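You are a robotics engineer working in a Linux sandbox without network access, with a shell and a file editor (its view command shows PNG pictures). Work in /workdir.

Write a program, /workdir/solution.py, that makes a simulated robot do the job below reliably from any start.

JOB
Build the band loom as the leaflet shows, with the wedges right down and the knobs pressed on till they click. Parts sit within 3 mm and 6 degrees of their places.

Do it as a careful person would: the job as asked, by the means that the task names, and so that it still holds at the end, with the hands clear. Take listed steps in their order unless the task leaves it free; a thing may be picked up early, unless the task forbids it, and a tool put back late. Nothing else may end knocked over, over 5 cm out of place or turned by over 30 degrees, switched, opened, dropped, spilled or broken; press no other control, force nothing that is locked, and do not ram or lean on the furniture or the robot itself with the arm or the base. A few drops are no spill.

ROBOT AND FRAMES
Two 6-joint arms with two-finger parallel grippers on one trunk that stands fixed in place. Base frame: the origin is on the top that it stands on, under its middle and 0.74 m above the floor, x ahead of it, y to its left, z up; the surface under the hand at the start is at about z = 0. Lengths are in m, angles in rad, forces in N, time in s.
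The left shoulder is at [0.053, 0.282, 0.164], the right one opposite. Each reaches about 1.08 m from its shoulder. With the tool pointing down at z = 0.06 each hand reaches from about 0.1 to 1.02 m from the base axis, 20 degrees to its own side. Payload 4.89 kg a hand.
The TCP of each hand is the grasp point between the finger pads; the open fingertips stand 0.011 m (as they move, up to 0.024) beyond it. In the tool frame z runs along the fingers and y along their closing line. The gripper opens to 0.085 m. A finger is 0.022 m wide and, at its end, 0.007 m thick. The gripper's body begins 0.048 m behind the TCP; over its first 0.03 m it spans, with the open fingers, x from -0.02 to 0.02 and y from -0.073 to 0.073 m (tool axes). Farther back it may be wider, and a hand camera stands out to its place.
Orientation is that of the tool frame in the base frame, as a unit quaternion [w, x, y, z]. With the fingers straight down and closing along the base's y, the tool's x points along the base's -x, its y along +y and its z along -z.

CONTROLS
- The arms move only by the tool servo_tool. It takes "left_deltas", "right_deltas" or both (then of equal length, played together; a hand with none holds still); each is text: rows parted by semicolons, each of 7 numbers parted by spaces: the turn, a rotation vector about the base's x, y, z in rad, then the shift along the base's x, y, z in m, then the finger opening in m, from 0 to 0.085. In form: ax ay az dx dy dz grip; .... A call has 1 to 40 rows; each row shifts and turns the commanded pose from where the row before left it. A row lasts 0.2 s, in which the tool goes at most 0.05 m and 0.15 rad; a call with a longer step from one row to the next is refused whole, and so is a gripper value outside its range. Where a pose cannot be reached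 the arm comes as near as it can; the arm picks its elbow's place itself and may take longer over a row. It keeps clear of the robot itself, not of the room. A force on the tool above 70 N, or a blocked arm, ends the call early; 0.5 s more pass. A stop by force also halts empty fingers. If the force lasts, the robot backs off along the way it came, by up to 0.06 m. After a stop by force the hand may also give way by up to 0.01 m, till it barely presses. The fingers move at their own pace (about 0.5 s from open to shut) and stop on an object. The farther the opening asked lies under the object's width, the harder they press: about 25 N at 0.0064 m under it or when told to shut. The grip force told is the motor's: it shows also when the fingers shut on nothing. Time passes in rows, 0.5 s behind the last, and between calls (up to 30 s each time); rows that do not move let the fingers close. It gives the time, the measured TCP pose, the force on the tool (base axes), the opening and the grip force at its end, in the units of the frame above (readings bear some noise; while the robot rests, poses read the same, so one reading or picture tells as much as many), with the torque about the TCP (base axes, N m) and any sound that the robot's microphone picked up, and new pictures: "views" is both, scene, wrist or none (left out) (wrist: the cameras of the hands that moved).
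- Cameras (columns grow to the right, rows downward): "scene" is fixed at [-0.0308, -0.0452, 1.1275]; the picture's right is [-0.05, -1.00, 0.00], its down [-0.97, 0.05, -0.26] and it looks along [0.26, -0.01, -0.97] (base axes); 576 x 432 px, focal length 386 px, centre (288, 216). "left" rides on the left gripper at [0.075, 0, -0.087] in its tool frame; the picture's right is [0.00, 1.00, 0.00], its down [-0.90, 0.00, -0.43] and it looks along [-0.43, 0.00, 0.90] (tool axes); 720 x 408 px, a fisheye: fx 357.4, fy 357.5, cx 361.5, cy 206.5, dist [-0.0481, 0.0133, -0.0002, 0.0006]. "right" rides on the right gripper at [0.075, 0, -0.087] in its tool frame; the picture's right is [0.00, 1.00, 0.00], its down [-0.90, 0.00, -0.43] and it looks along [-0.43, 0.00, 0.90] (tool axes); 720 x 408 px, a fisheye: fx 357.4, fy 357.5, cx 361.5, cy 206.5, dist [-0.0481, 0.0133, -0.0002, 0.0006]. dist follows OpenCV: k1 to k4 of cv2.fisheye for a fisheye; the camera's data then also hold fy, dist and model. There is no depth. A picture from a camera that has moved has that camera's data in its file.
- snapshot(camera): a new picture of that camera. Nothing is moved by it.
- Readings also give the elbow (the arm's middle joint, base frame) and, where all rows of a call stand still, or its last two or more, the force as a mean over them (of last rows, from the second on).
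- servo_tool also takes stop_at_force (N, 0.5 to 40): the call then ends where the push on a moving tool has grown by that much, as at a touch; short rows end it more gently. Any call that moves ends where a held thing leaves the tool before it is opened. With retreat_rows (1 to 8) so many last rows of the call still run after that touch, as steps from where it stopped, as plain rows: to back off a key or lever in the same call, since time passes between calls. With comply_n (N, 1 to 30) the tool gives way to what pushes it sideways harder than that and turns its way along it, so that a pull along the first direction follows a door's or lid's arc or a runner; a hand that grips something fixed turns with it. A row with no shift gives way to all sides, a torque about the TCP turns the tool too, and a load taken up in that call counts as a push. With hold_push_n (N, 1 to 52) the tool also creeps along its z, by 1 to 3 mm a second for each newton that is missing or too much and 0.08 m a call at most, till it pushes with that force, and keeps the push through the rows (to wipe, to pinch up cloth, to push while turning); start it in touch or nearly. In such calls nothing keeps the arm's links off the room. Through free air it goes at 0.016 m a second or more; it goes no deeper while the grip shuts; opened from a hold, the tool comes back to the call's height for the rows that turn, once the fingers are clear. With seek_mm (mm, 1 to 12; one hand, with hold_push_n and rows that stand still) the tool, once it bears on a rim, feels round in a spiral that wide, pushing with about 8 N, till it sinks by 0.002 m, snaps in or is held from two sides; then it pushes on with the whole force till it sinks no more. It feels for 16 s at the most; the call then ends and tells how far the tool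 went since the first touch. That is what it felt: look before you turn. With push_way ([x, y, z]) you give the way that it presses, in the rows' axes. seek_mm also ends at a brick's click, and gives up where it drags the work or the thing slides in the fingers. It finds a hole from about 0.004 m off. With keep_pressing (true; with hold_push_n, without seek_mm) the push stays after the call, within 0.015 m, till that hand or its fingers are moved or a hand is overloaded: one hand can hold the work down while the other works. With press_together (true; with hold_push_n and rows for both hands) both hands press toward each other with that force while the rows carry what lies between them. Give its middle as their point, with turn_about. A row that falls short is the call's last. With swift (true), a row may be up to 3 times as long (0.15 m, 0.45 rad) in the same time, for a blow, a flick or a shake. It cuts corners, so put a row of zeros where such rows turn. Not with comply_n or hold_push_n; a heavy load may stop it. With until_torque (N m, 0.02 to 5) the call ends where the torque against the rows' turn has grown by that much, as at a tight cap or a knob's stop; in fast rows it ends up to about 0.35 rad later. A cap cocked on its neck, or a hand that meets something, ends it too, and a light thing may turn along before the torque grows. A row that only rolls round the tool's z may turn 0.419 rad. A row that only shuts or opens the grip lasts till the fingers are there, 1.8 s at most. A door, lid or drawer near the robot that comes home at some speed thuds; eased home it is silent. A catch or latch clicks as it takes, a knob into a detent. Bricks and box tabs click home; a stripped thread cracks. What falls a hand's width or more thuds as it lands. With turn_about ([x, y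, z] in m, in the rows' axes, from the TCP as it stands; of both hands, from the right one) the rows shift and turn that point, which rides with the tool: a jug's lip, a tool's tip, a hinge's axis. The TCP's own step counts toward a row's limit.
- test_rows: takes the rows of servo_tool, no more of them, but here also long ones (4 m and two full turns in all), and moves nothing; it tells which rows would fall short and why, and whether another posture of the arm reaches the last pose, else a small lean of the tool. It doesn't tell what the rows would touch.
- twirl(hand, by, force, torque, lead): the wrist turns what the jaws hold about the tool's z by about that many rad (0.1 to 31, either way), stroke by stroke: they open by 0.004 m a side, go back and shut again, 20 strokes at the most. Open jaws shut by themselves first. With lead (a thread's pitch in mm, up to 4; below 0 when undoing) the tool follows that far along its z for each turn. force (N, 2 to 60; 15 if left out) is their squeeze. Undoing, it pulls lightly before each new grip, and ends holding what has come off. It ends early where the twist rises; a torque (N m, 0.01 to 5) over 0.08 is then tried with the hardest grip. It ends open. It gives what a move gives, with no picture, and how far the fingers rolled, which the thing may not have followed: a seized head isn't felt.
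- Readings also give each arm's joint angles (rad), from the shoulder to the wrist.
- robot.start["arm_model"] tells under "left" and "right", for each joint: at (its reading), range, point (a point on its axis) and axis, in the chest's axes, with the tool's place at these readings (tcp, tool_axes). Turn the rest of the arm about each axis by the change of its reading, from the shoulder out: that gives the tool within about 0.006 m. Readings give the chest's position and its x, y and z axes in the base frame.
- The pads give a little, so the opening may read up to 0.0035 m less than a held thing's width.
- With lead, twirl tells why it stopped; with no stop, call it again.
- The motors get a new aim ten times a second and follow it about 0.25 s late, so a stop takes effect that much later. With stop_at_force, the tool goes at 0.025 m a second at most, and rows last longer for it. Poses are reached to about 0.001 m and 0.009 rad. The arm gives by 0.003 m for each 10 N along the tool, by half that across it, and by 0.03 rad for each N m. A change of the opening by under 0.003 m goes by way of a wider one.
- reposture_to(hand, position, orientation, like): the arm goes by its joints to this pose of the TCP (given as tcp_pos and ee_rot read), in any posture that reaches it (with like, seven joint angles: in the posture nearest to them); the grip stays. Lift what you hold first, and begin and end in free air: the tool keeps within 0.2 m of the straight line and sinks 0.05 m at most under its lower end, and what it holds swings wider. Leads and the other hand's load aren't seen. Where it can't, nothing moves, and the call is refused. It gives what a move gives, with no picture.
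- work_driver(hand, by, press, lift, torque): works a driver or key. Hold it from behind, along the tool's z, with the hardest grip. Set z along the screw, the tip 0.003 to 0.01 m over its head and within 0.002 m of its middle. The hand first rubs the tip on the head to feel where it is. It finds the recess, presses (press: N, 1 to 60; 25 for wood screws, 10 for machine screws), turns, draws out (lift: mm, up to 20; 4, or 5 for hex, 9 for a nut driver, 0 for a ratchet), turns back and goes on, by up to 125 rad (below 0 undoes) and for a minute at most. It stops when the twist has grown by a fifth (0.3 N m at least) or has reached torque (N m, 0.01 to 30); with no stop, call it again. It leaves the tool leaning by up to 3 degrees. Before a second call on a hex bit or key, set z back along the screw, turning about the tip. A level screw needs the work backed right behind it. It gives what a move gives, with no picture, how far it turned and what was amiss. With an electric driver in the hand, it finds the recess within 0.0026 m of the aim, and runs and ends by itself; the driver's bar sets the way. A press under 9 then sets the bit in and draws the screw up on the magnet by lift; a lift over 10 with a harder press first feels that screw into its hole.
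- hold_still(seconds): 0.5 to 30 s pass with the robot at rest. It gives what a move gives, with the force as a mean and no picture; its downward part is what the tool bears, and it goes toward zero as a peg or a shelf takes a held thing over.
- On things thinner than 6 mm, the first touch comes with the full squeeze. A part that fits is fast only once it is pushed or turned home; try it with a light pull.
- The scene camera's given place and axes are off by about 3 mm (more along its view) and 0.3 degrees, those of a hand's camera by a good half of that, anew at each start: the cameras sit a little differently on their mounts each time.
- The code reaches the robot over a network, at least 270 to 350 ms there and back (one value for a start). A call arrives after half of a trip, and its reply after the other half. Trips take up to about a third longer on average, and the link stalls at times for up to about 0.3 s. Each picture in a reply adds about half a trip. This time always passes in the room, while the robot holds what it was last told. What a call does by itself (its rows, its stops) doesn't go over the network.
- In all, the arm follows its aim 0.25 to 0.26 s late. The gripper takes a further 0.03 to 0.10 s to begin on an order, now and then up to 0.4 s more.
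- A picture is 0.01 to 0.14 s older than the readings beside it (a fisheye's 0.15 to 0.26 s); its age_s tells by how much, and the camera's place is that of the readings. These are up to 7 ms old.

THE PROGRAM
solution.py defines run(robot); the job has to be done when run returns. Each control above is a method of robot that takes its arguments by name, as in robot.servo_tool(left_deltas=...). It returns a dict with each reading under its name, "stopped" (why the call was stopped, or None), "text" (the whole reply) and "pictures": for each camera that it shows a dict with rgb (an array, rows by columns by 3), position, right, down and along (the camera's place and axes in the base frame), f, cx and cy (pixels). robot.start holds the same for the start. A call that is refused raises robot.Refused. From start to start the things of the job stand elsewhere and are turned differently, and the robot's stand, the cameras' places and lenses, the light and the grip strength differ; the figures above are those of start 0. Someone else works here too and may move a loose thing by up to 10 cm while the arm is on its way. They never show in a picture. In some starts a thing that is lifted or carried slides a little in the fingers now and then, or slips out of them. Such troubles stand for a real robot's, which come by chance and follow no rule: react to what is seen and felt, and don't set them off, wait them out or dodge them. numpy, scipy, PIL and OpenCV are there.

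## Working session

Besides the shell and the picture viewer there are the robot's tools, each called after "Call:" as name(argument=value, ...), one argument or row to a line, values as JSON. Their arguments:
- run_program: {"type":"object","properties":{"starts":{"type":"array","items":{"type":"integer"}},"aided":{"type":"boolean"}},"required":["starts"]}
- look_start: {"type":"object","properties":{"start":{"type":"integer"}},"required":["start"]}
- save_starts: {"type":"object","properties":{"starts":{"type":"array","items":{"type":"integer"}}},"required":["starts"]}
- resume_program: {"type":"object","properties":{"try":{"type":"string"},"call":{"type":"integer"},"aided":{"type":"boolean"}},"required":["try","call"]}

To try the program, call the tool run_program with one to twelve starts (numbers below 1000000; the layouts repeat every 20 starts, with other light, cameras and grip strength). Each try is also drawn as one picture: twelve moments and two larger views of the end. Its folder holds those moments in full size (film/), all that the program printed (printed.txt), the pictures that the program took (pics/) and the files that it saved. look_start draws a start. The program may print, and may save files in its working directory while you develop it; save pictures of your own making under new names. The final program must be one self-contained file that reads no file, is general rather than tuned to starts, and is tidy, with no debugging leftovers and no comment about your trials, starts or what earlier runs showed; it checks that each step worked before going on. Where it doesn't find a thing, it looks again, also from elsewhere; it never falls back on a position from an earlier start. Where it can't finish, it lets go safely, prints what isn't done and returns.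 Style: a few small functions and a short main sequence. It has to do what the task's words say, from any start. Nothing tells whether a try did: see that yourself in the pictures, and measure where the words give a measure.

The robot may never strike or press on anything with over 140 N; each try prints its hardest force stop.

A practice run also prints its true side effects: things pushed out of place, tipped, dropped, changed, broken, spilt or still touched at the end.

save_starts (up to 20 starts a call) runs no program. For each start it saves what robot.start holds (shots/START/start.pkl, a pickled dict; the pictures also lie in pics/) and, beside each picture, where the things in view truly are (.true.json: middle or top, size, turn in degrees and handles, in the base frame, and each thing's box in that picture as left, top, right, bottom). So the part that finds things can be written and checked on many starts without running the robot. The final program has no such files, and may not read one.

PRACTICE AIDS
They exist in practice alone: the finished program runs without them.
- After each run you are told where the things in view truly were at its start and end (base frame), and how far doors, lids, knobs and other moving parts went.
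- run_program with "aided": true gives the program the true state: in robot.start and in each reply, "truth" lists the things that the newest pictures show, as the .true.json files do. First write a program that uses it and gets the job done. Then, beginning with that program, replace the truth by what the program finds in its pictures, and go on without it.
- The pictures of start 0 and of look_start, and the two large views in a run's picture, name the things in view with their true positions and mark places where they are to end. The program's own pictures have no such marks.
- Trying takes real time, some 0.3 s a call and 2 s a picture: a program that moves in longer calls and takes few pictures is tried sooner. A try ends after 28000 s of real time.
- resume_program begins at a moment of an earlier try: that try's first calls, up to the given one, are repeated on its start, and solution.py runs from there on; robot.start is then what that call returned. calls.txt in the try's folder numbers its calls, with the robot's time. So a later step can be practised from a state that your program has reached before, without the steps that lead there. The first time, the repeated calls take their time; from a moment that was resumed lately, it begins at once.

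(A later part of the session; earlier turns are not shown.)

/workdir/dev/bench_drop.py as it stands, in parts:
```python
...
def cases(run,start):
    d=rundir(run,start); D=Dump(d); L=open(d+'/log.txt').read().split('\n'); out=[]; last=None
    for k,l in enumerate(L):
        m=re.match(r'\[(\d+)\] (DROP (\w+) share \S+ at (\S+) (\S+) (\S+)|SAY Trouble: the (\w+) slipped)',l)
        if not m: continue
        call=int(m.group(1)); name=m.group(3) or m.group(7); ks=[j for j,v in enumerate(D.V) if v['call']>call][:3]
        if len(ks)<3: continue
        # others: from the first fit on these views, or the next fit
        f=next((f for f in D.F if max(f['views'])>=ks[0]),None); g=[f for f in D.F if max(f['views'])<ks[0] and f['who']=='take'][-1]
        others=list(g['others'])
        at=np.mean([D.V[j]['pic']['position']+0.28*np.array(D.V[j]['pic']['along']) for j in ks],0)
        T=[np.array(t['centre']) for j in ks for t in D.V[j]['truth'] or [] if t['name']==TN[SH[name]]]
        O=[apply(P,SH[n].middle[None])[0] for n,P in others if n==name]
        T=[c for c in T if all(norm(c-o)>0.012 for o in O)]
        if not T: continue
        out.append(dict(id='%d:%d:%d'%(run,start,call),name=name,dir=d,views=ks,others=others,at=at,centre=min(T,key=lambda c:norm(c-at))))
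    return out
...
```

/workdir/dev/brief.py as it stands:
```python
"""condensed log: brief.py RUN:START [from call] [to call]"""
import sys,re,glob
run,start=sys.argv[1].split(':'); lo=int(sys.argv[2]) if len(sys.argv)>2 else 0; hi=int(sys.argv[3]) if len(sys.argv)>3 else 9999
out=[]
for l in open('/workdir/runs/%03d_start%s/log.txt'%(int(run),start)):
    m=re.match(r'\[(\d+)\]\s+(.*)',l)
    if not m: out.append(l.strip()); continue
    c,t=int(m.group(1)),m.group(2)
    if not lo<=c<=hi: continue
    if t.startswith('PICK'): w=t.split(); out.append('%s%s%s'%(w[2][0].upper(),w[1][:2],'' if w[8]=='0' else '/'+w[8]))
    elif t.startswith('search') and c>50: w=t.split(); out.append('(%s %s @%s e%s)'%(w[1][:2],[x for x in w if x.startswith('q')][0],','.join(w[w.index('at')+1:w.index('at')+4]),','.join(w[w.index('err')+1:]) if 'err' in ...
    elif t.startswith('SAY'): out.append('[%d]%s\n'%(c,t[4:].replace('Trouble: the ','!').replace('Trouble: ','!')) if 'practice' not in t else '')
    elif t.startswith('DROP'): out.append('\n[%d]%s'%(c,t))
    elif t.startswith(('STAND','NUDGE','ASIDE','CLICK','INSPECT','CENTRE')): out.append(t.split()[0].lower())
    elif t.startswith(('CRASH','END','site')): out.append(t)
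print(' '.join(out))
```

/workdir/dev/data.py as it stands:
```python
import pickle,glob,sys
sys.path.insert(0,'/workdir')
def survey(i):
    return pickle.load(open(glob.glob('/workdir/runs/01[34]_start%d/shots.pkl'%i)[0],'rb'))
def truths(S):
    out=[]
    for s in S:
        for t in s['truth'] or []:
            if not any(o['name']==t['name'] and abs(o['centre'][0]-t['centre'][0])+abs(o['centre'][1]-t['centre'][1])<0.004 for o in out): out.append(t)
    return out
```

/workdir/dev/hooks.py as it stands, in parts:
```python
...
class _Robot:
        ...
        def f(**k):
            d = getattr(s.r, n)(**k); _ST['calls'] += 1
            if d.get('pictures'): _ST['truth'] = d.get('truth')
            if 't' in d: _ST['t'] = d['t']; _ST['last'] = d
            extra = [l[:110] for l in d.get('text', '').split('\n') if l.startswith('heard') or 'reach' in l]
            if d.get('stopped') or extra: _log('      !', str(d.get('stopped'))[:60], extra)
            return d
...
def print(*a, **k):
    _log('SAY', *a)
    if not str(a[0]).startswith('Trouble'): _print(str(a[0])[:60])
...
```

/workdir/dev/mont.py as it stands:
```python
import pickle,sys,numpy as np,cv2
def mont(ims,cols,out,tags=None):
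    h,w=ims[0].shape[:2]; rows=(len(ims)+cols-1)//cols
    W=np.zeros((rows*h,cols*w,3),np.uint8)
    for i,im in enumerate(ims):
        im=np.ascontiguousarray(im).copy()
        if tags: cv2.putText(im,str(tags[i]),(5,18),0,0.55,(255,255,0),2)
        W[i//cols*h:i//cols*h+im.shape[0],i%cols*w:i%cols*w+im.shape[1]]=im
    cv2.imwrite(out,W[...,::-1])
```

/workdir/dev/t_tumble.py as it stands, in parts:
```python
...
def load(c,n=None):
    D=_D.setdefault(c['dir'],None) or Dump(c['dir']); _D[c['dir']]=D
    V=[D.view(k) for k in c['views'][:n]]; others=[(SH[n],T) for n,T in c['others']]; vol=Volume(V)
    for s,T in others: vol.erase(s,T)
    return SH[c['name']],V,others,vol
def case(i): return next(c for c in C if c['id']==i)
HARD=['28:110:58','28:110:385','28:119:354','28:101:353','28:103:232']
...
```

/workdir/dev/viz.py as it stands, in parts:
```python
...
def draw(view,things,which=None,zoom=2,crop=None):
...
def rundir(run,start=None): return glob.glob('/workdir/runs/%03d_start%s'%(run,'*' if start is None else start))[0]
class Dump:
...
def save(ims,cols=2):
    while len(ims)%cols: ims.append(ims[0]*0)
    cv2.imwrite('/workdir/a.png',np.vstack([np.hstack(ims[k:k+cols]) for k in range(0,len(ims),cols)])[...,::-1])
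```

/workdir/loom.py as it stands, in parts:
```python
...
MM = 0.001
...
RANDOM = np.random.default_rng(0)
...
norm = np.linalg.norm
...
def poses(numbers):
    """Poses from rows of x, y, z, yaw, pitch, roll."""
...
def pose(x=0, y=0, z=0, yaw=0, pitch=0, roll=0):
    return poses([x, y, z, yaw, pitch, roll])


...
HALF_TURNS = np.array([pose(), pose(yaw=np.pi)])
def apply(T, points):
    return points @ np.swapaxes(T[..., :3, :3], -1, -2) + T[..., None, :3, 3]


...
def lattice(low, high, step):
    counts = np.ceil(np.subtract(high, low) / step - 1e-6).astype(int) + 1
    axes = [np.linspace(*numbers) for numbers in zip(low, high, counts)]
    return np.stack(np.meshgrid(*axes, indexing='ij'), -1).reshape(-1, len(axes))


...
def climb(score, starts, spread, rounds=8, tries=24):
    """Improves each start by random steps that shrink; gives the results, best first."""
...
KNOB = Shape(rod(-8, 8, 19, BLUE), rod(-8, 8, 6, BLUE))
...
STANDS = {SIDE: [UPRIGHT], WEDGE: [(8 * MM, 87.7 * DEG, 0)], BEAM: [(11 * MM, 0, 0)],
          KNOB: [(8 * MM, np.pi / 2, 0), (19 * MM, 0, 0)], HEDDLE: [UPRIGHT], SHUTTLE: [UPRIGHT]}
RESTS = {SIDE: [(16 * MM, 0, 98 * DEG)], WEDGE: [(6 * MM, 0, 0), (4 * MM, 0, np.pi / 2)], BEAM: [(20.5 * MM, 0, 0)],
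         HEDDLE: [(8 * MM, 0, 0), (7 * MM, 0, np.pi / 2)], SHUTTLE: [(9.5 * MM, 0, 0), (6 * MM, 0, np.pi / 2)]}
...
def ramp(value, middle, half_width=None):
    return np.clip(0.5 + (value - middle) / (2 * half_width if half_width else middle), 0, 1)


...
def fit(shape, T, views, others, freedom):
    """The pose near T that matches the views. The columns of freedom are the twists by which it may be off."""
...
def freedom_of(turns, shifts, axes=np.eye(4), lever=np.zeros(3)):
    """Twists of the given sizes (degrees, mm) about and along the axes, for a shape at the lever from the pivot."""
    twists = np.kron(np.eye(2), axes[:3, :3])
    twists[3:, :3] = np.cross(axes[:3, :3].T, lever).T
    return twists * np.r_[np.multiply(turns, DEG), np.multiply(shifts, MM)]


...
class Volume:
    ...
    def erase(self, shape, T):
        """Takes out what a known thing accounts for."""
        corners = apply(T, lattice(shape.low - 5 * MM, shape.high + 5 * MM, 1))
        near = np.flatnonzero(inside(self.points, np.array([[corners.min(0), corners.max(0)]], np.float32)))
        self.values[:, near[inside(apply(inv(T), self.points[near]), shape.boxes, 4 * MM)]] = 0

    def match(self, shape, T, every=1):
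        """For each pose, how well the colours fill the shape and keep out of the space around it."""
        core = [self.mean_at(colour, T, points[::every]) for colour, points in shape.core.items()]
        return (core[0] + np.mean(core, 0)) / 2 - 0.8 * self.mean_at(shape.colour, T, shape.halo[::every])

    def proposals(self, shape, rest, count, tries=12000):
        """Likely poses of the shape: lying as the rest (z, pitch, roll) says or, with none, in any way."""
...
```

```bash
cd /workdir; cat > dev/t_tum2.py <<'EOF'
from t_tumble import *
R=pickle.load(open('/workdir/dev/refs.pkl','rb'))
def props(vol,shape,rest,count,tilt,tries,nstart,rounds,ntry):
    lying=pose(0,0,0,0,*rest[1:])@pose(*-shape.middle)
    numbers=RANDOM.normal(size=(tries,6))*[0,0,0,9,tilt,tilt]
    anchors=apply(poses(numbers)@lying,RANDOM.choice(shape.core[shape.colour],tries)[:,None])[:,0]
    weights=vol.values[shape.colour].astype(float)**4+1e-12
    numbers[:,:3]=vol.points[RANDOM.choice(len(weights),tries,p=weights/weights.sum())]-anchors
    def dist(n,apart,count):
        marks=apply(poses(n[:2000])@lying,np.array([shape.low,shape.high]))
        kept,left=[],np.ones(len(marks),bool)
        while left.any() and len(kept)<count:
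            kept.append(left.argmax()); left&=norm(marks-marks[kept[-1]],axis=-1).max(1)>apart
        return n[kept]
    starts=dist(numbers[np.argsort(-vol.match(shape,poses(numbers)@lying,3))],20*MM,nstart)
    spread=np.array([8*MM,8*MM,6*MM,0.15,0.15,0.15])
    best=climb(lambda rows: vol.match(shape,poses(rows)@lying),starts,spread,rounds,ntry)
    return poses(dist(best,10*MM,count))@lying
def perr(sh,T,Tr):
    a=apply(T,lattice(sh.low,sh.high,1))
    if sh is KNOB: return norm(T[:3,3]-Tr[:3,3])+0.02*norm(np.cross(T[:3,0],Tr[:3,0]))
    return min(norm(a-apply(Tr@h,lattice(sh.low,sh.high,1)),axis=1).max() for h in HALF_TURNS)
if __name__=='__main__':
  for i in HARD:
    c=case(i); sh,V,others,vol=load(c)
    for rad in (9,0.12):
        vol.values*=norm(vol.points[:,:2]-c['at'][:2],axis=1)<rad+norm(sh.high-sh.low)/2
        for tries,ns,ro,nt in (20000,30,8,40),(80000,60,9,40):
            t=time.time(); out=[]
            for rep in range(3):
                cand=np.concatenate([props(vol,sh,r,10,0.35,tries,ns,ro,nt) for r in STANDS[sh]+RESTS.get(sh,[])[-1:]])
                m=vol.match(sh,cand); o=np.argsort(-m); e=np.array([perr(sh,T,R[i]) for T in cand[o]])
                k=e.argmin(); out.append('#%d e%.0f m%.2f/%.2f'%(k,e[k]*1000,m[o][k],m.max()))
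            print(i,c['name'],rad,tries,'%.1fs'%((time.time()-t)/3),out,'true %.2f d%.0f'%(vol.match(sh,R[i][None])[0],norm((c['at']-c['centre'])[:2])*1000))
EOF
OMP_NUM_THREADS=1 python3 dev/t_tum2.py
```

```text
28:110:58 side 9 20000 0.8s ['#2 e45 m0.71/0.76', '#11 e9 m0.65/0.74', '#19 e31 m0.58/0.76'] true 0.63 d43
28:110:58 side 9 80000 2.8s ['#17 e14 m0.66/0.77', '#5 e41 m0.71/0.74', '#15 e16 m0.67/0.77'] true 0.63 d43
28:110:58 side 0.12 20000 0.6s ['#6 e14 m0.63/0.72', '#4 e16 m0.65/0.72', '#2 e14 m0.65/0.71'] true 0.63 d43
28:110:58 side 0.12 80000 2.0s ['#5 e11 m0.67/0.71', '#3 e15 m0.64/0.71', '#5 e11 m0.67/0.72'] true 0.63 d43
28:110:385 heddle 9 20000 0.9s ['#1 e45 m0.55/0.60', '#2 e47 m0.55/0.59', '#2 e46 m0.57/0.60'] true 0.53 d12
28:110:385 heddle 9 80000 2.7s ['#0 e10 m0.61/0.61', '#5 e54 m0.56/0.61', '#3 e48 m0.57/0.60'] true 0.53 d12
28:110:385 heddle 0.12 20000 0.8s ['#4 e50 m0.54/0.60', '#2 e45 m0.54/0.60', '#0 e8 m0.63/0.63'] true 0.53 d12
28:110:385 heddle 0.12 80000 2.6s ['#0 e8 m0.64/0.64', '#8 e46 m0.54/0.60', '#8 e29 m0.54/0.61'] true 0.53 d12
28:119:354 heddle 9 20000 0.9s ['#0 e14 m0.61/0.61', '#7 e36 m0.49/0.59', '#19 e98 m0.44/0.58'] true 0.60 d45
28:119:354 heddle 9 80000 2.9s ['#0 e12 m0.61/0.61', '#5 e101 m0.55/0.60', '#1 e8 m0.60/0.60'] true 0.60 d45
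28:119:354 heddle 0.12 20000 0.9s ['#0 e13 m0.61/0.61', '#6 e90 m0.52/0.60', '#0 e13 m0.61/0.61'] true 0.60 d45
28:119:354 heddle 0.12 80000 2.1s ['#3 e9 m0.58/0.61', '#0 e12 m0.61/0.61', '#2 e16 m0.56/0.58'] true 0.60 d45
28:101:353 heddle 9 20000 0.8s ['#1 e127 m0.63/0.64', '#1 e12 m0.62/0.63', '#6 e73 m0.57/0.61'] true 0.55 d47
28:101:353 heddle 9 80000 2.6s ['#2 e13 m0.62/0.64', '#7 e111 m0.58/0.63', '#2 e9 m0.62/0.65'] true 0.55 d47
28:101:353 heddle 0.12 20000 0.7s ['#7 e24 m0.57/0.65', '#0 e6 m0.61/0.61', '#2 e16 m0.60/0.62'] true 0.55 d47
28:101:353 heddle 0.12 80000 2.1s ['#8 e15 m0.60/0.66', '#1 e6 m0.62/0.63', '#2 e5 m0.62/0.64'] true 0.55 d47
28:103:232 knob 9 20000 0.7s ['#1 e73 m0.84/0.87', '#12 e72 m0.80/0.83', '#1 e74 m0.85/0.86'] true 0.39 d23
28:103:232 knob 9 80000 2.3s ['#6 e77 m0.82/0.85', '#16 e71 m0.79/0.86', '#1 e73 m0.83/0.84'] true 0.39 d23
28:103:232 knob 0.12 20000 0.6s ['#7 e72 m0.82/0.86', '#1 e72 m0.84/0.86', '#5 e77 m0.82/0.87'] true 0.39 d23
28:103:232 knob 0.12 80000 1.9s ['#3 e74 m0.84/0.84', '#8 e73 m0.81/0.85', '#7 e73 m0.82/0.85'] true 0.39 d23
```

```bash
cd /workdir; cat > dev/t_tum3.py <<'EOF'
from t_tum2 import *
def cfit(sh,T,V,others,a,s): return fit(sh,T,V,others,freedom_of([a]*3,[s]*3,lever=T[:3,3]-apply(T,sh.middle[None])[0]))
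if __name__=='__main__':
  for i in HARD:
    c=case(i); sh,V,others,vol=load(c)
    vol.values*=norm(vol.points[:,:2]-c['at'][:2],axis=1)<0.12+norm(sh.high-sh.low)/2
    if sh is KNOB:
        k=[T for T in vol.proposals(KNOB,STANDS[KNOB][0],1)][0]; vol.erase(KNOB,k); others.append((KNOB,k))
    for a,s in (6,4),(8,6):
        t=time.time(); out=[]
        for rep in range(4):
            cand=np.concatenate([props(vol,sh,r,15,0.35,60000,40,8,40) for r in STANDS[sh]+RESTS.get(sh,[])[-1:]])
            cand=cand[np.argsort(-vol.match(sh,cand))[:20]]
            F=[cfit(sh,T,V,others,a,s) for T in cand]
            sc=lambda F: vol.match(sh,np.array([f.pose for f in F]))+2*np.array([f.quality*ramp(f.count/len(sh.edges),0.25,0.1) for f in F])
            F=[F[k] for k in np.argsort(-sc(F))[:6]]
            F=[cfit(sh,f.pose,V,others,4,3) for f in F]; f=F[np.argmax(sc(F))]
            out.append('e%.0f>%.0f q%.2f'%(min(perr(sh,T,R[i]) for T in cand)*1000,perr(sh,f.pose,R[i])*1000,f.quality))
        print(i,c['name'],a,s,'%.1fs'%((time.time()-t)/4),out,flush=True)
EOF
OMP_NUM_THREADS=1 python3 dev/t_tum3.py
```

```text
28:110:58 side 6 4 9.3s ['e11>0 q0.50', 'e12>0 q0.50', 'e13>0 q0.50', 'e7>0 q0.50']
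28:110:58 side 8 6 9.7s ['e14>0 q0.50', 'e18>0 q0.50', 'e20>0 q0.50', 'e16>0 q0.50']
28:110:385 heddle 6 4 9.4s ['e31>87 q0.35', 'e46>44 q0.29', 'e46>87 q0.38', 'e45>87 q0.38']
28:110:385 heddle 8 6 8.0s ['e10>1 q0.41', 'e28>87 q0.34', 'e46>48 q0.30', 'e10>1 q0.44']
28:119:354 heddle 6 4 6.0s ['e12>0 q0.56', 'e7>0 q0.56', 'e10>0 q0.56', 'e14>0 q0.56']
28:119:354 heddle 8 6 6.4s ['e12>0 q0.56', 'e6>0 q0.56', 'e13>0 q0.56', 'e11>0 q0.56']
28:101:353 heddle 6 4 5.4s ['e29>0 q0.57', 'e8>0 q0.57', 'e9>0 q0.57', 'e11>0 q0.57']
28:101:353 heddle 8 6 5.2s ['e4>0 q0.57', 'e6>0 q0.57', 'e9>0 q0.57', 'e10>0 q0.57']
28:103:232 knob 6 4 5.1s ['e74>82 q0.23', 'e74>82 q0.25', 'e74>82 q0.24', 'e73>82 q0.22']
28:103:232 knob 8 6 5.4s ['e72>82 q0.24', 'e74>82 q0.25', 'e73>75 q0.61', 'e74>82 q0.23']
```

```bash
cd /workdir; for d in runs/0{19,2?}_start*; do if [ -f $d/log.txt ]; then n=$(grep -c "slipped" $d/log.txt); e=$(grep -c "loom is built" $d/log.txt); echo -n "$(basename $d):$e"; grep "slipped" $d/log.txt | sed 's/SAY Trouble: the //; s/ slipped out of the hand.//' | tr '\n' ' '; echo -n " | "; fi; done; echo; python3 dev/brief.py 28:101 | cut -c1-700
```

```text
019_start0:0 | 020_start0:0 | 021_start40:0 | 021_start41:0 | 021_start42:0 | 021_start43:0 | 021_start44:0 | 021_start45:0 | 021_start46:0 | 021_start47:0 | 021_start48:0 | 021_start54:0 | 023_start60:0 | 023_start61:1 | 023_start62:0 | 023_start63:0 | 023_start64:0 | 023_start68:0 | 023_start74:1[517] shuttle  | 023_start77:0 | 024_start62:0 | 025_start80:1 | 025_start82:1 | 025_start85:0 | 025_start94:0 | 026_start85:1 | 026_start86:0 | 026_start87:0 | 026_start88:0 | 026_start94:1 | 026_start97:0 | 027_start86:1 | 027_start87:1 | 027_start88:1 | 027_start89:1 | 027_start90:0 | 027_start91:1 | 027_start92:0[126] wedge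  | 027_start97:0[140] wedge  | 028_start101:0[94] side [287] knob  | 028_start103:0 | 028_start104:0 | 028_start110:0 | 028_start112:1 | 028_start119:0[307] knob [436] heddle  | 
site -22 4 -1 Lba Lsi 
[58]DROP side share 0.84 at 300 165 12  (si q0.65 @297,174,0 e1,0,0) site 0 0 0 Lsi [81]!side does not sit in its place.
 (si q0.68 @290,129,0 e0,-0,-0) site 0 0 0 Lsi [94]!side slipped out of the hand.
 (si q0.64 @301,196,16 e1,0,-1) site 0 0 0 aside stand Lsi/8 Rsi Rsi Lwe Lwe 
[171]DROP wedge share 0.97 at 250 125 86  (we q0.63 @283,297,6 e1,1,-0) aside nudge (we q0.72 @254,135,10 e1,-0,-0) Lwe Lwe Lwe Rbe 
[234]DROP beam share 0.53 at 434 -58 55  (be q0.53 @448,-86,11 e2,0,0) Rbe Rbe Rkn/44 
[272]DROP knob share 0.70 at 386 -103 87  (kn q0.68 @410,-75,8 e1,0,0) Rkn/44 [287]!knob slipped out of the hand.
 (kn q0.62 @416,-106,8 e1,-0,0) Rkn/44 click aside Rkn Lkn/45 click Lhe 
[353]DROP heddle share 0.31 at 333 368 47  (he q0.28 @562,-6,0 e235,-421,11) (he q0.38 @314,475,7 e-2,20,-24) aside nudge (he q0.22 @304,425,0 e-19,6,11) aside nudge (he q0.33 @330,363,7 e5,-16,-23) aside nudge [411]!left arm was stopped: stopped in row 17 (left hand): the force on the tool passed its limit at 83 N (the readings are from after the stop); the commanded pose is now the measured one.
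 (he q0.24 @361,458,8 e42,45,19) (he q0.33 @325,411,8 e6,-2,19) aside nudge (he q0.24 @277,384,0 e-53,-29,11) aside nudge (he q0.27 @321,351,7 e51,-62,-23) aside nudge [468]!left arm was stopped: stopped in row 18 (left hand): the force on the tool passed its limit at 77 N (the readings are from after the stop); the commanded pose is now the measured one.
 (he q0.26 @314,399,0 e-1,-16,11) (he q0.35 @251,436,8 e-64,21,19) aside nudge (he q0.30 @344,379,0 e1,-31,9) aside nudge (he q0.24 @355,447,0 e43,38,12) aside [524]!no good spot was found for the heddle.
 (he q0.24 @364,435,8 e52,26,20) (he q0.30 @319,444,0 e7,35,12) aside [556]!no good spot was found for the heddle.
 (he q0.26 @223,101,0 e-89,-308,12) (he q0.30 @360,523,7 e90,111,-23) aside [588]!no good spot was found for the heddle.
 (he q0.36 @313,378,8 e1,-31,20) aside [614]!no good spot was found for the heddle.
 (he q0.24 @332,400,0 e20,-9,12) (he q0.30 @255,435,0 e-57,26,12) aside [645]!no good spot was found for the heddle.
 (he q0.23 @339,440,8 e27,31,20) (he q0.29 @287,586,7 e-27,219,-23) aside [677]!no good spot was found for the heddle.
 [678]Not done: heddle not in place, shuttle not in place.
 END t=2619 cpu=866
```

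```bash
cd /workdir; awk -F'[][]' '$2>=140 && $2<=200' runs/028_start101/log.txt | cut -c1-150 | grep -v "bring\|push\|grip"
```

```text
[143]   insert 73 0 0
[144]     fit#29 loom_f loom v42 q0.58 n535 d -0.8 0.1 0.0 / 0.0 0.0 0.0 err 2 1 0
[146]       ! stopped in row 7 (right hand): the force on the tool changed []
[148]     fit#30 catche loom v43 q0.61 n442 d -0.1 -0.4 0.0 / 0.0 0.0 -0.1 err 1 1 0
[148]     catches True
[152]     fit#31 mount loom v44 q0.59 n591 d -2.7 0.7 -0.0 / 0.0 0.0 0.4 err 1 0 0
[152]     fit#32 sits side v44 q0.62 n191 d -0.4 0.7 0.4 / -0.1 -0.0 -0.2 err 2 1 0
[152]   seat side True -0.4 0.7 0.4 / 0.2
[152] PICK wedge left at 380 321 6 lean 0 cost 1.7 t=537 cpu=235
[155]     fit#33 take wedge v45 q0.66 n51 d 0.4 -1.7 -0.0 / 0.7 0.3 -0.3 err 1 0 -0
[159]   insert -84 34 10
[160]     fit#34 loom_f loom v46 q0.64 n708 d 0.4 -1.1 0.0 / 0.0 0.0 -0.1 err 0 -0 0
[162]       ! stopped in row 14 (left hand): the force on the tool changed []
[165]     fit#35 mount loom v47 q0.65 n846 d -0.7 -0.2 0.0 / 0.0 0.0 -0.0 err -0 1 0
[165]     fit#36 sits wedge v47 q0.67 n46 d -0.5 1.1 -0.0 / -0.0 -0.1 -0.0 err 1 1 -0
[165]   seat wedge True -0.5 1.1 -0.0 / 0.1
[165] PICK wedge left at 331 309 6 lean 0 cost 2.4 t=570 cpu=239
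[167]     fit#37 take wedge v48 q0.75 n55 d -0.1 0.3 -0.0 / -0.6 -0.1 -0.9 err 1 -0 -0
[171] DROP wedge share 0.97 at 250 125 86
[171] SAY Trouble: the wedge was dropped for practice.
[179]     fit#38 locate loom v51,49,50 q0.61 n2654 d 0.6 0.4 0.0 / 0.0 0.0 0.2 err 0 -0 0
[179]   search wedge q0.63 n109 at 283 297 6 err 1 1 -0
[179] ASIDE wedge
[179] NUDGE wedge at 283 297 6
[181]       ! stopped in row 13 (left hand): the force on the tool changed []
[190]     fit#39 locate loom v53,54,52 q0.63 n2333 d 0.1 -0.5 0.0 / 0.0 0.0 0.0 err -0 -0 0
[190]     fit#40 locate wedge v53,52,54 q0.67 n143 d -0.2 8.8 -0.0 / -0.7 -0.4 -1.7 err 1 -0 -0
[190]     fit#41 locate wedge rack v52,53,54 q0.78 n407 d 1.4 3.2 -0.0 / 0.0 0.0 -2.4 err 0 0 -0
[190]   search wedge q0.72 n151 at 254 135 10 err 1 -0 -0
[190]   nudged to 254 135 10
[190] PICK wedge left at 254 135 10 lean 0 cost 3.0 t=660 cpu=260
[192]     fit#42 take wedge v55 q0.62 n48 d -0.5 -0.3 0.0 / 0.3 -0.3 -2.4 err 1 -0 -0
[197]   insert -84 -34 10
[198]     fit#43 loom_f loom v56 q0.68 n719 d 0.5 -0.1 0.0 / 0.0 0.0 0.2 err 1 0 0
[200]       ! stopped in row 15 (left hand): the force on the tool changed []
```

```bash
cd /workdir; awk -F'[][]' '$2>=76 && $2<=96' runs/028_start101/log.txt | cut -c1-150; echo; awk -F'[][]' '$2>=276 && $2<=290' runs/028_start101/log.txt | cut -c1-150;  echo; awk -F'[][]' '$2>=296 && $2<=310' runs/028_start119/log.txt | cut -c1-150
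```

```text
[76]     push 14 left -1.2 f -0.7 0.2 0.2
[77]     fit#13 catche loom v26 q0.62 n406 d -0.2 0.3 0.0 / 0.0 0.0 -0.2 err 0 0 0
[77]     catches True
[78]       ! stopped in row 13 (left hand): the force on the tool changed []
[78]     push 29 left 7.0 f 0.1 0.1 -0.2
[79]     grip 36 -> 36.3
[81]     fit#14 mount loom v27 q0.62 n519 d 0.4 0.2 -0.0 / 0.0 0.0 -0.2 err 0 -0 0
[81]     fit#15 sits side v27 q0.35 n182 d 2.4 6.2 0.0 / -0.4 0.3 0.2 err 3 -0 0
[81]   seat side False 2.4 6.2 0.0 / 0.6
[81] SAY Trouble: the side does not sit in its place.
[87]     fit#16 locate loom v30,28,29 q0.63 n1012 d 0.4 0.1 0.0 / 0.0 0.0 -0.1 err 0 -0 0
[87]   search side q0.68 n1110 at 290 129 0 err 0 -0 -0
[87]   seat side False -0.2 6.3 0.0 / 0.4
[87] site 0 0 0
[87] PICK side left at 290 129 0 lean 0 cost 1.0 t=303 cpu=176
[89]     fit#17 take side v31 q0.67 n181 d -0.2 0.5 0.0 / 0.0 0.0 -0.1 err 0 0 -0
[91]     push 40 left 0.5 f 0.4 0.1 0.5
[92]     grip 0 -> 14.0
[94]       ! stopped in row 9 (left hand): the held thing left the tool;  []
[94] SAY Trouble: the side slipped out of the hand.
[95]     grip 36 -> 35.8

[280]     fit#71 locate loom v75,76,77 q0.57 n2116 d -0.3 -0.2 0.0 / 0.0 0.0 -0.1 err 1 1 0
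[280]     fit#72 locate knob v75,77,76 q0.59 n343 d 0.0 0.1 0.2 / -0.0 -0.0 0.0 err 1 0 0
[280]   search knob q0.68 n335 at 410 -75 8 err 1 0 0
[280] PICK knob right at 410 -75 8 lean 44 cost 8.4 t=909 cpu=289
[283]     fit#73 take knob v78 q0.63 n98 d -0.0 0.4 0.0 / -0.0 -0.0 0.0 err 1 0 0
[285]     push 40 left 0.8 f 0.3 -0.6 0.4
[286]     grip 0 -> 39.2
[287]       ! stopped in row 13 (right hand): the held thing left the tool []
[287] SAY Trouble: the knob slipped out of the hand.
[288]     grip 51 -> 50.7

[296]     push 40 left 0.5 f -0.8 -0.3 -0.6
[297]     grip 0 -> 39.1
[297]   set down at 458 -58 8
[299]       ! stopped in row 16 (right hand): the force on the tool change []
[299]     push 32 left 3.6 f -0.7 -0.3 0.3
[300]     grip 53 -> 53.2
[301] PICK knob right at 458 -58 8 lean 45 cost 11.2 t=927 cpu=223
[303]     fit#76 take knob v76 q0.57 n119 d 0.0 -0.6 -1.2 / -0.1 0.0 -0.0 err -1 2 0
[305]     push 40 left -0.1 f 0.5 0.0 -0.4
[306]     grip 0 -> 39.5
[307]       ! stopped in row 17 (right hand): the held thing left the tool []
[307] SAY Trouble: the knob slipped out of the hand.
[308]     grip 51 -> 51.8
```

```bash
cd /workdir; awk -F'[][]' '$2<=140' runs/028_start101/log.txt | grep -i "wedge\|kit" | cut -c1-150; awk -F'[][]' '$2>=200 && $2<=232' runs/028_start101/log.txt | grep -i "PICK\|take" | cut -c1-150; python3 dev/brief.py 28:119 330; python3 dev/brief.py 28:104 100 | cut -c1-1800
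```

```text
[42]   search kit q0.68 n2061 at 344 349 0 err 1 1 -0
[42]     fit#1 locate wedge v17,12,8,10 q0.71 n186 d 0.0 -0.1 -0.0 / -0.3 0.1 7.2 err 2 1 -0
[42]     fit#2 locate wedge v17,12,8,7 q0.75 n174 d 0.0 -0.1 -0.0 / 0.0 -0.2 1.3 err 1 0 -0
[42]     fit#3 locate wedge v17,12,8,7 q0.75 n150 d 0.2 -0.2 -0.0 / -0.0 -0.3 -2.5 err 2 1 -0
[42]     fit#4 locate wedge v17,12,7,8 q0.63 n73 d -0.1 -0.6 -0.0 / 0.2 -0.4 -4.9 err 1 -0 -0
[42]     fit#5 locate wedge rack v17,12,8,7 q0.73 n607 d -0.1 -0.0 0.0 / 0.0 0.0 -0.1 err 1 1 0
[102]     fit#19 locate wedge v33,32,34 q0.47 n161 d 0.1 -2.6 -0.0 / 0.4 0.4 -6.7 err 4 -7 -0
[102]     fit#20 locate wedge v32,33,34 q0.75 n133 d 0.3 3.4 -0.0 / -0.1 0.5 -3.0 err 1 1 -0
[203] PICK wedge left at 427 336 6 lean 0 cost 1.8 t=695 cpu=263
[205]     fit#46 take wedge v58 q0.72 n55 d 0.2 -0.8 -0.0 / 0.2 -0.1 2.5 err 1 1 -0
[215] PICK wedge left at 283 295 6 lean 0 cost 3.3 t=724 cpu=266
[217]     fit#50 take wedge v61 q0.67 n46 d -0.2 -0.2 0.0 / -0.5 -0.2 -0.7 err 1 0 -0
[227] PICK beam right at 386 -220 20 lean 0 cost 3.0 t=754 cpu=269
[230]     fit#54 take beam v64 q0.50 n193 d -0.5 -0.4 0.0 / 0.0 0.0 0.2 err 2 0 1
click Lhe/20 
[354]DROP heddle share 0.29 at 259 267 48  (he q0.29 @364,-89,8 e87,-396,19) (he q0.26 @384,446,8 e107,139,19) Lhe [391]!heddle is not where it was.
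 (he q0.49 @257,271,34 e-0,1,1) aside stand Lhe/15 [417]!heddle met something on its way down.
 [419]!heddle met something on its way down.
 [421]!heddle met something on its way down.
 [423]!heddle met something on its way down.
 [425]!heddle met something on its way down.
 [427]!heddle met something on its way down.
 [430]!heddle met something on its way down.
 [433]!heddle met something on its way down.
 [435]!heddle met something on its way down.
 [436]!heddle slipped out of the hand.
 [439]Not done: heddle not in place, shuttle not in place.
 END t=1468 cpu=330
Lwe 
[115]DROP wedge share 0.58 at 267 218 44  (we q0.64 @270,217,4 e0,0,0) aside stand Lwe/19 Rwe/42 [142]!right arm was stopped: stopped in row 29 (right hand): the arm was blocked; the commanded pose is now the measured one.
 (we q0.57 @511,-192,8 e1,2,0) Rwe/41 [151]!right arm was stopped: stopped in row 26 (right hand): the arm was blocked; the commanded pose is now the measured one.
 (we q0.57 @511,-193,8 e1,1,0) (kn q0.51 @491,-246,21 e1,1,1) Rwe/41 [160]!right arm was stopped: stopped in row 26 (right hand): the arm was blocked (hand on something outside); the commanded pose is now the measured one.
 [162]!right arm was stopped: stopped in row 2 (right hand): the arm was blocked; the commanded pose is now the measured one.
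 (we q0.49 @511,-192,8 e1,2,0) Rwe/41 [169]!right arm was stopped: stopped in row 27 (right hand): the arm was blocked; the commanded pose is now the measured one.
 (we q0.58 @511,-192,8 e1,2,1) Rwe/40 [178]!right arm was stopped: stopped in row 28 (right hand): the arm was blocked (hand on something outside); the commanded pose is now the measured one.
 (we q0.60 @511,-193,8 e1,1,1) Rwe/40 [187]!right arm was stopped: stopped in row 26 (right hand): the arm was blocked; the commanded pose is now the measured one.
 (we q0.57 @512,-193,8 e2,1,1) Rwe/41 [196]!right arm was stopped: stopped in row 26 (right hand): the arm was blocked (hand on something outside); the commanded pose is now the measured one.
 (we q0.65 @511,-193,8 e1,1,1) Rwe/40 [205]!right arm was stopped: stopped in row 25 (right hand): the arm was blocked; the commanded pose is now the measured one.
 (we q0.56 @511,-193,8 e1,2,1) Rwe/39 Lwe/20 Lwe/44 Rbe 
[257]DROP beam share 0.58 at 242 -215 64  (be q0.22 @513,13,11 e189,243,-9) (be q0.28 @499,15,11 e176,245,-9) Rbe Rbe [309]!beam is not where it was.
 (be q0.22 @205,-17,76 e8,-27,25) (be q0.32 @499,14,11 e299,4,-41) Rbe [346]!beam is not where it was.
 (be q0.22 @503,40,20 e306,29,-32) (be q0.32 @498,14,11 e299,4,-41) Rbe [383]!beam is not where it was.
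 (be q0.30 @480,-121,47 e284,-125,-12) (be q0.33 @499,14,11 e300,4,-41) Rbe [420]!beam is not where it was.
 [423]Not done: beam not in place, knob not in place, knob not in place, heddle not in place, shuttle not in place.
 END t=1579 cpu=456
```

```bash
cd /workdir; awk -F'[][]' '$2>=391 && $2<=440' runs/028_start119/log.txt | cut -c1-140; awk -F'[][]' '$2>=120 && $2<=143' runs/028_start104/log.txt | cut -c1-140
```

```text
[391]     fit#92 take heddle v101 q0.15 n113 d 7.5 7.5 -0.0 / 0.0 -0.0 5.9 err -28 -42 59
[391] SAY Trouble: the heddle is not where it was.
[392]     grip 32 -> 32.2
[400]     fit#93 locate wedge rack v103,104,102 q0.69 n507 d 0.0 -0.3 0.0 / 0.0 0.0 0.0 err -0 -0 0
[400]   search heddle q0.49 n1105 at 257 271 34 err -0 1 1
[400] ASIDE heddle
[400] STAND UP heddle
[400] PICK heddle left at 257 271 34 lean 15 cost 9.0 t=1273 cpu=302
[402]     fit#94 take heddle v105 q0.64 n243 d 0.0 -0.0 0.8 / -0.0 0.1 0.0 err 0 1 1
[404]     push 40 left 0.7 f 0.3 0.0 -0.1
[405]     grip 0 -> 30.0
[409]     fit#95 take heddle v106 q0.52 n175 d -1.4 0.5 1.1 / -1.6 -0.6 0.5 err -0 1 1
[411]     push 40 left 0.4 f 0.8 -0.3 0.2
[412]     grip 0 -> 12.3
[413]     grip 42 -> 41.7
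[415]   set down at 422 -13 0
[417]       ! stopped in row 13 (right hand): the force on the tool change []
[417]     push 30 left 10.1 f 0.7 -1.0 0.9
[417] SAY Trouble: the heddle met something on its way down.
[417]   set down at 423 -19 0
[419]       ! stopped in row 13 (right hand): the force on the tool change []
[419]     push 31 left 11.0 f 0.5 0.5 0.9
[419] SAY Trouble: the heddle met something on its way down.
[419]   set down at 430 -8 0
[421]       ! stopped in row 14 (right hand): the force on the tool change []
[421]     push 31 left 10.7 f -0.8 0.0 0.9
[421] SAY Trouble: the heddle met something on its way down.
[421]   set down at 420 -8 0
[423]       ! stopped in row 13 (right hand): the force on the tool change []
[423]     push 31 left 10.6 f 1.6 0.5 0.7
[423] SAY Trouble: the heddle met something on its way down.
[423]   set down at 423 -10 0
[425]       ! stopped in row 13 (right hand): the force on the tool change []
[425]     push 30 left 10.2 f 0.1 -0.1 0.2
[425] SAY Trouble: the heddle met something on its way down.
[425]   set down at 425 -11 0
[427]       ! stopped in row 13 (right hand): the force on the tool change []
[427]     push 31 left 10.9 f 1.2 -0.2 -0.3
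[427] SAY Trouble: the heddle met something on its way down.
[427]   set down at 427 -11 0
[430]       ! stopped in row 12 (right hand): the force on the tool change []
[430]     push 30 left 10.1 f -0.6 -0.2 1.3
[430] SAY Trouble: the heddle met something on its way down.
[430]   set down at 437 -9 0
[433]       ! stopped in row 13 (right hand): the force on the tool change []
[433]     push 31 left 10.4 f 0.0 -0.1 0.3
[433] SAY Trouble: the heddle met something on its way down.
[433]   set down at 433 -18 0
[435]       ! stopped in row 13 (right hand): the force on the tool change []
[435]     push 31 left 10.6 f -0.5 0.9 1.4
[435] SAY Trouble: the heddle met something on its way down.
[435]   set down at 437 -7 0
[436]       ! stopped in row 12 (right hand): the held thing left the tool []
[436] SAY Trouble: the heddle slipped out of the hand.
[437]     grip 32 -> 32.0
[439] SAY Not done: heddle not in place, shuttle not in place.
[439] END t=1468 cpu=330
[123]     fit#28 locate loom v37,35,36 q0.62 n2068 d 0.1 -0.5 0.0 / 0.0 0.0 0.1 err 0 -0 0
[123]     fit#29 locate wedge v36,35,37 q0.63 n98 d -0.3 -0.3 0.0 / 0.0 0.4 2.5 err 0 2 -0
[123]     fit#30 locate wedge rack v36,35,37 q0.70 n448 d -0.1 -0.1 0.0 / 0.0 0.0 0.1 err -0 1 0
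[123]   search wedge q0.64 n255 at 270 217 4 err 0 0 0
[123] ASIDE wedge
[123] STAND UP wedge
[123] PICK wedge left at 270 217 4 lean 19 cost 2.2 t=408 cpu=180
[125]     fit#31 take wedge v38 q0.61 n81 d 0.4 0.5 -0.6 / -0.8 0.2 0.1 err 1 1 1
[127]     push 40 left 0.4 f 1.3 -0.4 -0.2
[128]     grip 0 -> 19.6
[131]     fit#32 take wedge v39 q0.48 n14 d -0.5 -0.6 -0.2 / 0.2 -0.5 0.5 err 1 2 -1
[133]     push 40 left 0.8 f 0.2 0.7 -0.3
[134]     grip 0 -> 8.2
[135]     grip 28 -> 28.3
[137]   set down at 510 -193 8
[139]       ! stopped in row 16 (right hand): the force on the tool change []
[139]     push 31 left 3.4 f -0.2 -0.5 0.2
[140]     grip 28 -> 27.9
[141] PICK wedge right at 510 -193 8 lean 42 cost 9.0 t=476 cpu=186
[142]       ! stopped in row 29 (right hand): the arm was blocked; the com []
[142] SAY Trouble: the right arm was stopped: stopped in row 29 (right hand): the arm was blocked; the commanded pose is now the measured on
[143]     grip 28 -> 27.9
```

```bash
cd /workdir; ls runs/028_start119/ runs/028_start119/film | head -40; sed -n 412,420p runs/028_start119/calls.txt | cut -c1-260
```

```text
runs/028_start119/:
calls.txt
dump.pkl
film
film.png
ground.png
log.txt
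pics
printed.txt
solution.py

runs/028_start119/film:
00_0s.png
01_48s.png
02_81s.png
03_130s.png
04_233s.png
05_362s.png
06_460s.png
07_641s.png
08_892s.png
09_1175s.png
10_1304s.png
11_1468s.png
412 1323.8 s servo_tool
413 1325.0 s servo_tool
414 1327.3 s servo_tool
415 1334.7 s servo_tool
416 1343.5 s servo_tool
417 1346.9 s servo_tool
418 1358.0 s servo_tool
419 1361.5 s servo_tool
420 1372.4 s servo_tool
```

```bash
cd /workdir; rm -f a.png; python3 - <<'EOF'
import sys; sys.path[:0]=['/workdir/dev']
from viz import *
from PIL import Image
D=Dump(rundir(28,119))
sh,T,V,O,fr=D.fit(95); r=D.F[95]['result'][0]
a=draw(V[0],[(sh,r)],None,1)
ims=[np.array(Image.open('runs/028_start119/film/%s'%n).convert('RGB')) for n in ('10_1304s.png','11_1468s.png')]
print([i.shape for i in ims], a.shape)
h=max(i.shape[0] for i in ims)
top=np.hstack(ims)
W=max(top.shape[1],a.shape[1]); out=np.zeros((top.shape[0]+a.shape[0],W,3),np.uint8); out[:top.shape[0],:top.shape[1]]=top; out[top.shape[0]:,:a.shape[1]]=a
Image.fromarray(out).save('a.png')
for t in D.V[106]['truth']: print(t['name'],np.round(np.array(t['centre'])*1000),t.get('yaw'))
EOF
```

```text
[(400, 640, 3), (400, 640, 3)] (408, 720, 3)
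loom base [257. -27.  16.] 92.0
loom side [255.  46.  33.] 92.0
loom side [ 260. -100.   33.] 93.0
loom wedge [ 227. -113.   49.] -87.0
loom wedge [220.  56.  49.] -88.0
loom wedge [ 294. -110.   49.] -87.0
loom wedge [288.  58.  49.] -88.0
heddle [329. -31. 200.] -180.0
loom beam [344. -15.  64.] -174.0
loom beam [165. -25.  52.] -178.0
stick shuttle [ 303. -488.   14.] 51.0
beam knob [336.  69.  76.] 156.0
beam knob [162.  60.  52.] -178.0
wedge holder [238. 241.  14.] -104.0
loom leaflet [599. -93. 133.] -90.0
beam holder [ 316. -302.   13.] -104.0
```

View /workdir/a.png

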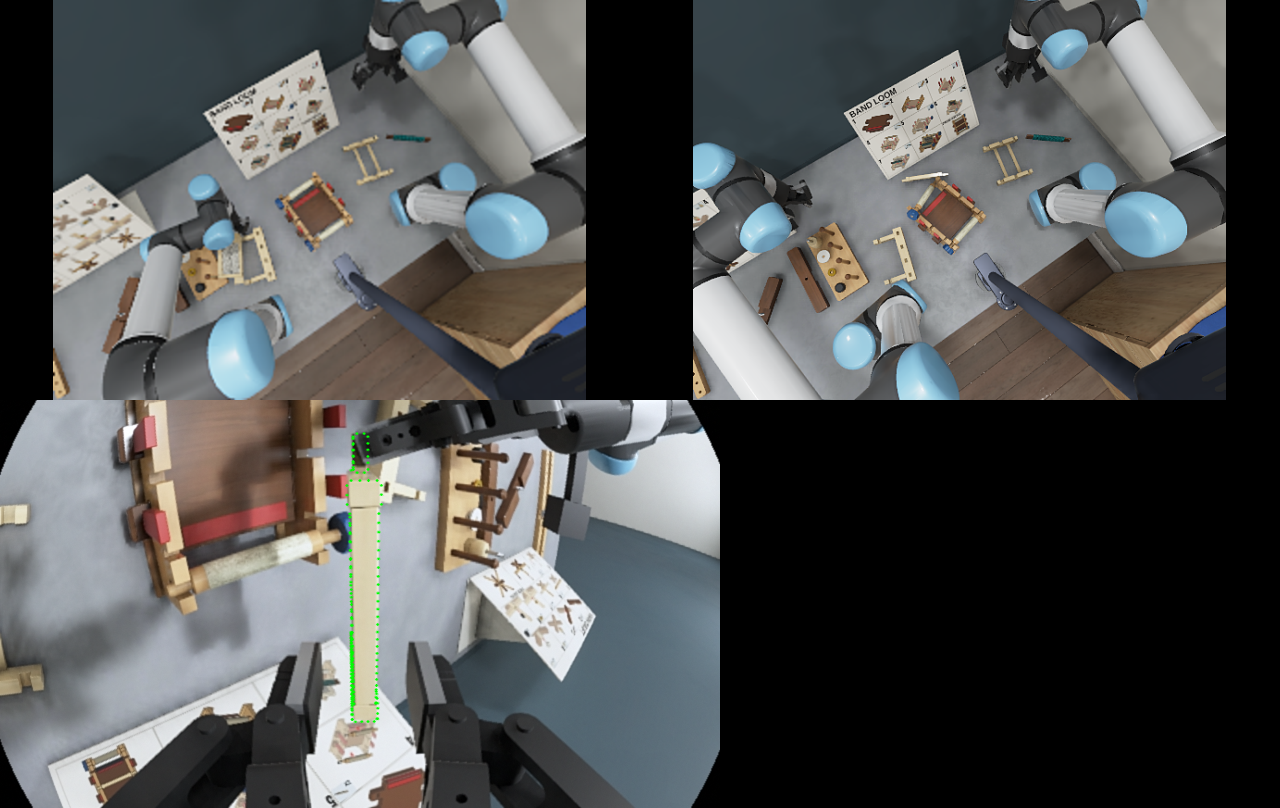

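```bash
cd /workdir; cut -c1-220 runs/028_start119/printed.txt | tail -30; python3 - <<'EOF'
import sys; sys.path[:0]=['/workdir/dev']
from viz import *
D=Dump(rundir(28,119))
for k in range(84,107):
    v=D.V[k]
    print(k,v['call'],v['hand'],[(t['name'][:6],*np.round(np.array(t['centre'])*1000).astype(int).tolist()) for t in v['truth'] or [] if t['name'] in('loom beam','heddle')and (t['centre'][0]>0.3 or t['name']=='heddle')])
EOF
```

```text
Not done: heddle not in place, shuttle not in place.
84 340 left [('heddle', 248, 274, 50), ('loom b', 345, -21, 64)]
85 348 left [('heddle', 248, 274, 50), ('loom b', 344, -15, 64)]
86 350 left [('heddle', 248, 274, 50), ('loom b', 344, -15, 64)]
87 358 left [('heddle', 277, 307, 31), ('loom b', 344, -15, 64)]
88 360 left [('heddle', 277, 307, 31), ('loom b', 344, -15, 64)]
89 362 left [('heddle', 277, 307, 31), ('loom b', 344, -15, 64)]
90 364 left [('heddle', 277, 307, 31), ('loom b', 344, -15, 64)]
91 367 left [('heddle', 277, 307, 31), ('loom b', 344, -15, 64)]
92 369 left [('heddle', 277, 307, 31), ('loom b', 344, -15, 64)]
93 371 left [('heddle', 277, 307, 31), ('loom b', 344, -15, 64)]
94 373 left [('heddle', 277, 307, 31), ('loom b', 344, -15, 64)]
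95 377 right [('heddle', 277, 307, 31), ('loom b', 344, -15, 64)]
96 379 right [('heddle', 277, 307, 31), ('loom b', 344, -15, 64)]
97 381 right [('heddle', 277, 307, 31), ('loom b', 344, -15, 64)]
98 384 right [('heddle', 277, 307, 31), ('loom b', 344, -15, 64)]
99 386 right [('heddle', 277, 307, 31), ('loom b', 344, -15, 64)]
100 388 right [('heddle', 277, 307, 31), ('loom b', 344, -15, 64)]
101 391 left [('heddle', 277, 307, 31), ('loom b', 344, -15, 64)]
102 396 left [('heddle', 277, 307, 31), ('loom b', 344, -15, 64)]
103 398 left [('heddle', 277, 307, 31), ('loom b', 344, -15, 64)]
104 400 left [('heddle', 277, 307, 31), ('loom b', 344, -15, 64)]
105 402 left [('heddle', 277, 307, 31), ('loom b', 344, -15, 64)]
106 409 right [('heddle', 329, -31, 200), ('loom b', 344, -15, 64)]
```

```bash
cd /workdir; python3 - <<'EOF'
import sys; sys.path[:0]=['/workdir/dev']
from viz import *
D=Dump(rundir(28,119))
last=None
for k in range(60,86):
    v=D.V[k]
    s=[(t['name'][:6],*np.round(np.array(t['centre'])*1000).astype(int).tolist()) for t in v['truth'] or [] if t['name'] in('loom beam','beam knob','loom base')]
    if s!=last: print(k,v['call'],v['hand'],s)
    last=s
EOF
awk -F'[][]' '$2>=308 && $2<=349' runs/028_start119/log.txt | cut -c1-140
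```

```text
60 231 right [('loom b', 258, -33, 16), ('loom b', 433, -218, 11), ('loom b', 307, -303, 20), ('beam k', 451, 204, 20), ('beam k', 413, -63, 8)]
61 236 right [('loom b', 258, -33, 16), ('loom b', 350, -19, 87), ('loom b', 307, -303, 20), ('beam k', 451, 204, 20), ('beam k', 413, -63, 8)]
62 241 right [('loom b', 258, -33, 16), ('loom b', 350, -20, 52), ('loom b', 307, -303, 20), ('beam k', 451, 204, 20), ('beam k', 413, -63, 8)]
64 248 right [('loom b', 258, -33, 16), ('loom b', 350, -20, 52), ('loom b', 164, -28, 86), ('beam k', 451, 204, 20), ('beam k', 413, -63, 8)]
65 253 right [('loom b', 258, -33, 16), ('loom b', 350, -20, 52), ('loom b', 167, -28, 52), ('beam k', 451, 204, 20), ('beam k', 413, -63, 8)]
67 265 left [('loom b', 258, -33, 16), ('loom b', 350, -20, 52), ('loom b', 167, -28, 52), ('beam k', 349, 121, 20), ('beam k', 413, -63, 8)]
71 276 left [('loom b', 258, -33, 16), ('loom b', 350, -20, 52), ('loom b', 167, -28, 52), ('beam k', 345, 93, 52), ('beam k', 413, -63, 8)]
72 279 left [('loom b', 258, -33, 16), ('loom b', 350, -25, 52), ('loom b', 167, -28, 52), ('beam k', 347, 74, 51), ('beam k', 413, -63, 8)]
73 283 left [('loom b', 258, -34, 16), ('loom b', 350, -25, 52), ('loom b', 167, -28, 52), ('beam k', 347, 62, 51), ('beam k', 413, -63, 8)]
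74 291 left [('loom b', 258, -31, 16), ('loom b', 350, -22, 52), ('loom b', 166, -25, 52), ('beam k', 346, 62, 52), ('beam k', 413, -63, 8)]
76 303 right [('loom b', 258, -31, 16), ('loom b', 350, -22, 52), ('loom b', 166, -25, 52), ('beam k', 346, 62, 52), ('beam k', 459, -59, 8)]
77 311 right [('loom b', 258, -31, 16), ('loom b', 350, -22, 52), ('loom b', 166, -25, 52), ('beam k', 346, 62, 52), ('beam k', 360, 85, 8)]
81 328 left [('loom b', 258, -31, 16), ('loom b', 345, -21, 64), ('loom b', 166, -25, 52), ('beam k', 336, 63, 75), ('beam k', 408, 169, 20)]
82 333 left [('loom b', 258, -31, 16), ('loom b', 345, -21, 64), ('loom b', 166, -25, 52), ('beam k', 336, 63, 75), ('beam k', 159, 88, 53)]
83 336 left [('loom b', 258, -31, 16), ('loom b', 345, -21, 64), ('loom b', 166, -28, 52), ('beam k', 336, 63, 75), ('beam k', 161, 69, 52)]
84 340 left [('loom b', 258, -31, 16), ('loom b', 345, -21, 64), ('loom b', 166, -29, 52), ('beam k', 336, 62, 75), ('beam k', 162, 58, 51)]
85 348 left [('loom b', 257, -27, 16), ('loom b', 344, -15, 64), ('loom b', 165, -25, 52), ('beam k', 336, 69, 76), ('beam k', 162, 60, 52)]
[308]     grip 51 -> 51.8
[315]     fit#77 locate loom v79,78,77 q0.52 n2083 d 0.6 -0.6 0.0 / 0.0 0.0 -0.0 err -1 1 0
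[315]   search knob q0.55 n276 at 359 86 8 err -1 1 0
[315] ASIDE knob
[315] PICK knob left at 359 86 8 lean 45 cost 5.6 t=967 cpu=236
[318]     fit#78 take knob v80 q0.63 n90 d 0.0 0.3 -0.0 / -0.0 0.0 0.0 err -1 1 0
[320]     push 40 left 0.6 f 0.2 0.5 -0.4
[321]     grip 0 -> 40.0
[321]   set down at 404 170 19
[324]       ! stopped in row 15 (left hand): the force on the tool changed []
[324]     push 32 left 4.9 f -0.4 0.3 0.7
[325]     grip 51 -> 50.9
[326] PICK knob left at 404 170 19 lean 0 cost 4.8 t=1016 cpu=237
[328]     fit#79 take knob v81 q0.51 n120 d 1.7 -2.9 0.0 / 0.0 0.0 -0.2 err -1 1 -1
[330]     push 40 left 0.1 f -0.9 -0.5 0.5
[331]     grip 0 -> 39.3
[332]   insert 93 92 52
[333]     fit#80 hand knob v82 q0.55 n98 d -0.3 0.8 0.0 / 0.3 0.6 -0.1 err -1 1 -1
[333]     fit#81 loom_f loom v82 q0.51 n431 d 0.1 -0.0 0.0 / 0.0 0.0 -0.2 err -1 1 0
[333]     fit#82 notch side v82 q0.00 n0 d 0.0 0.0 0.0 / 0.0 0.0 0.0 err -1 1 -0
[333]     fit#83 notch side v82 q0.65 n213 d 0.4 -0.0 0.0 / 0.0 0.0 0.0 err -1 1 -0
[334]     bring 0.3 1.3 0.0 0.1 -0.2 0.6
[335]     push 9 left 0.2 f -0.6 -0.3 -1.0
[336]     fit#84 catche loom v83 q0.48 n474 d 0.2 -0.1 0.0 / 0.0 0.0 -0.0 err -1 1 0
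[336]     catches True
[337]     push 12 left 0.2 f 0.4 1.5 -0.2
[338]     grip 51 -> 51.3
[340]     fit#85 mount loom v84 q0.59 n571 d -0.1 -0.1 -0.0 / 0.0 0.0 0.1 err -1 1 0
[340]     fit#86 sits knob v84 q0.57 n71 d -1.1 1.0 -0.1 / 0.0 -0.1 0.2 err -1 0 1
[340]   seat knob True -1.1 1.0 -0.1 / 0.2
[340] CLICK
[343]     push 50 left 0.4 f -0.7 0.1 -0.8
[344]       ! None ['heard: snap']
[344]     grip 0 -> 29.9
[346]     grip 58 -> 58.2
[348]     fit#87 click_ loom v85 q0.45 n607 d 2.8 1.0 0.0 / 0.0 0.0 -0.2 err -1 -0 0
[348] PICK heddle left at 247 275 8 lean 20 cost 2.1 t=1072 cpu=240
```

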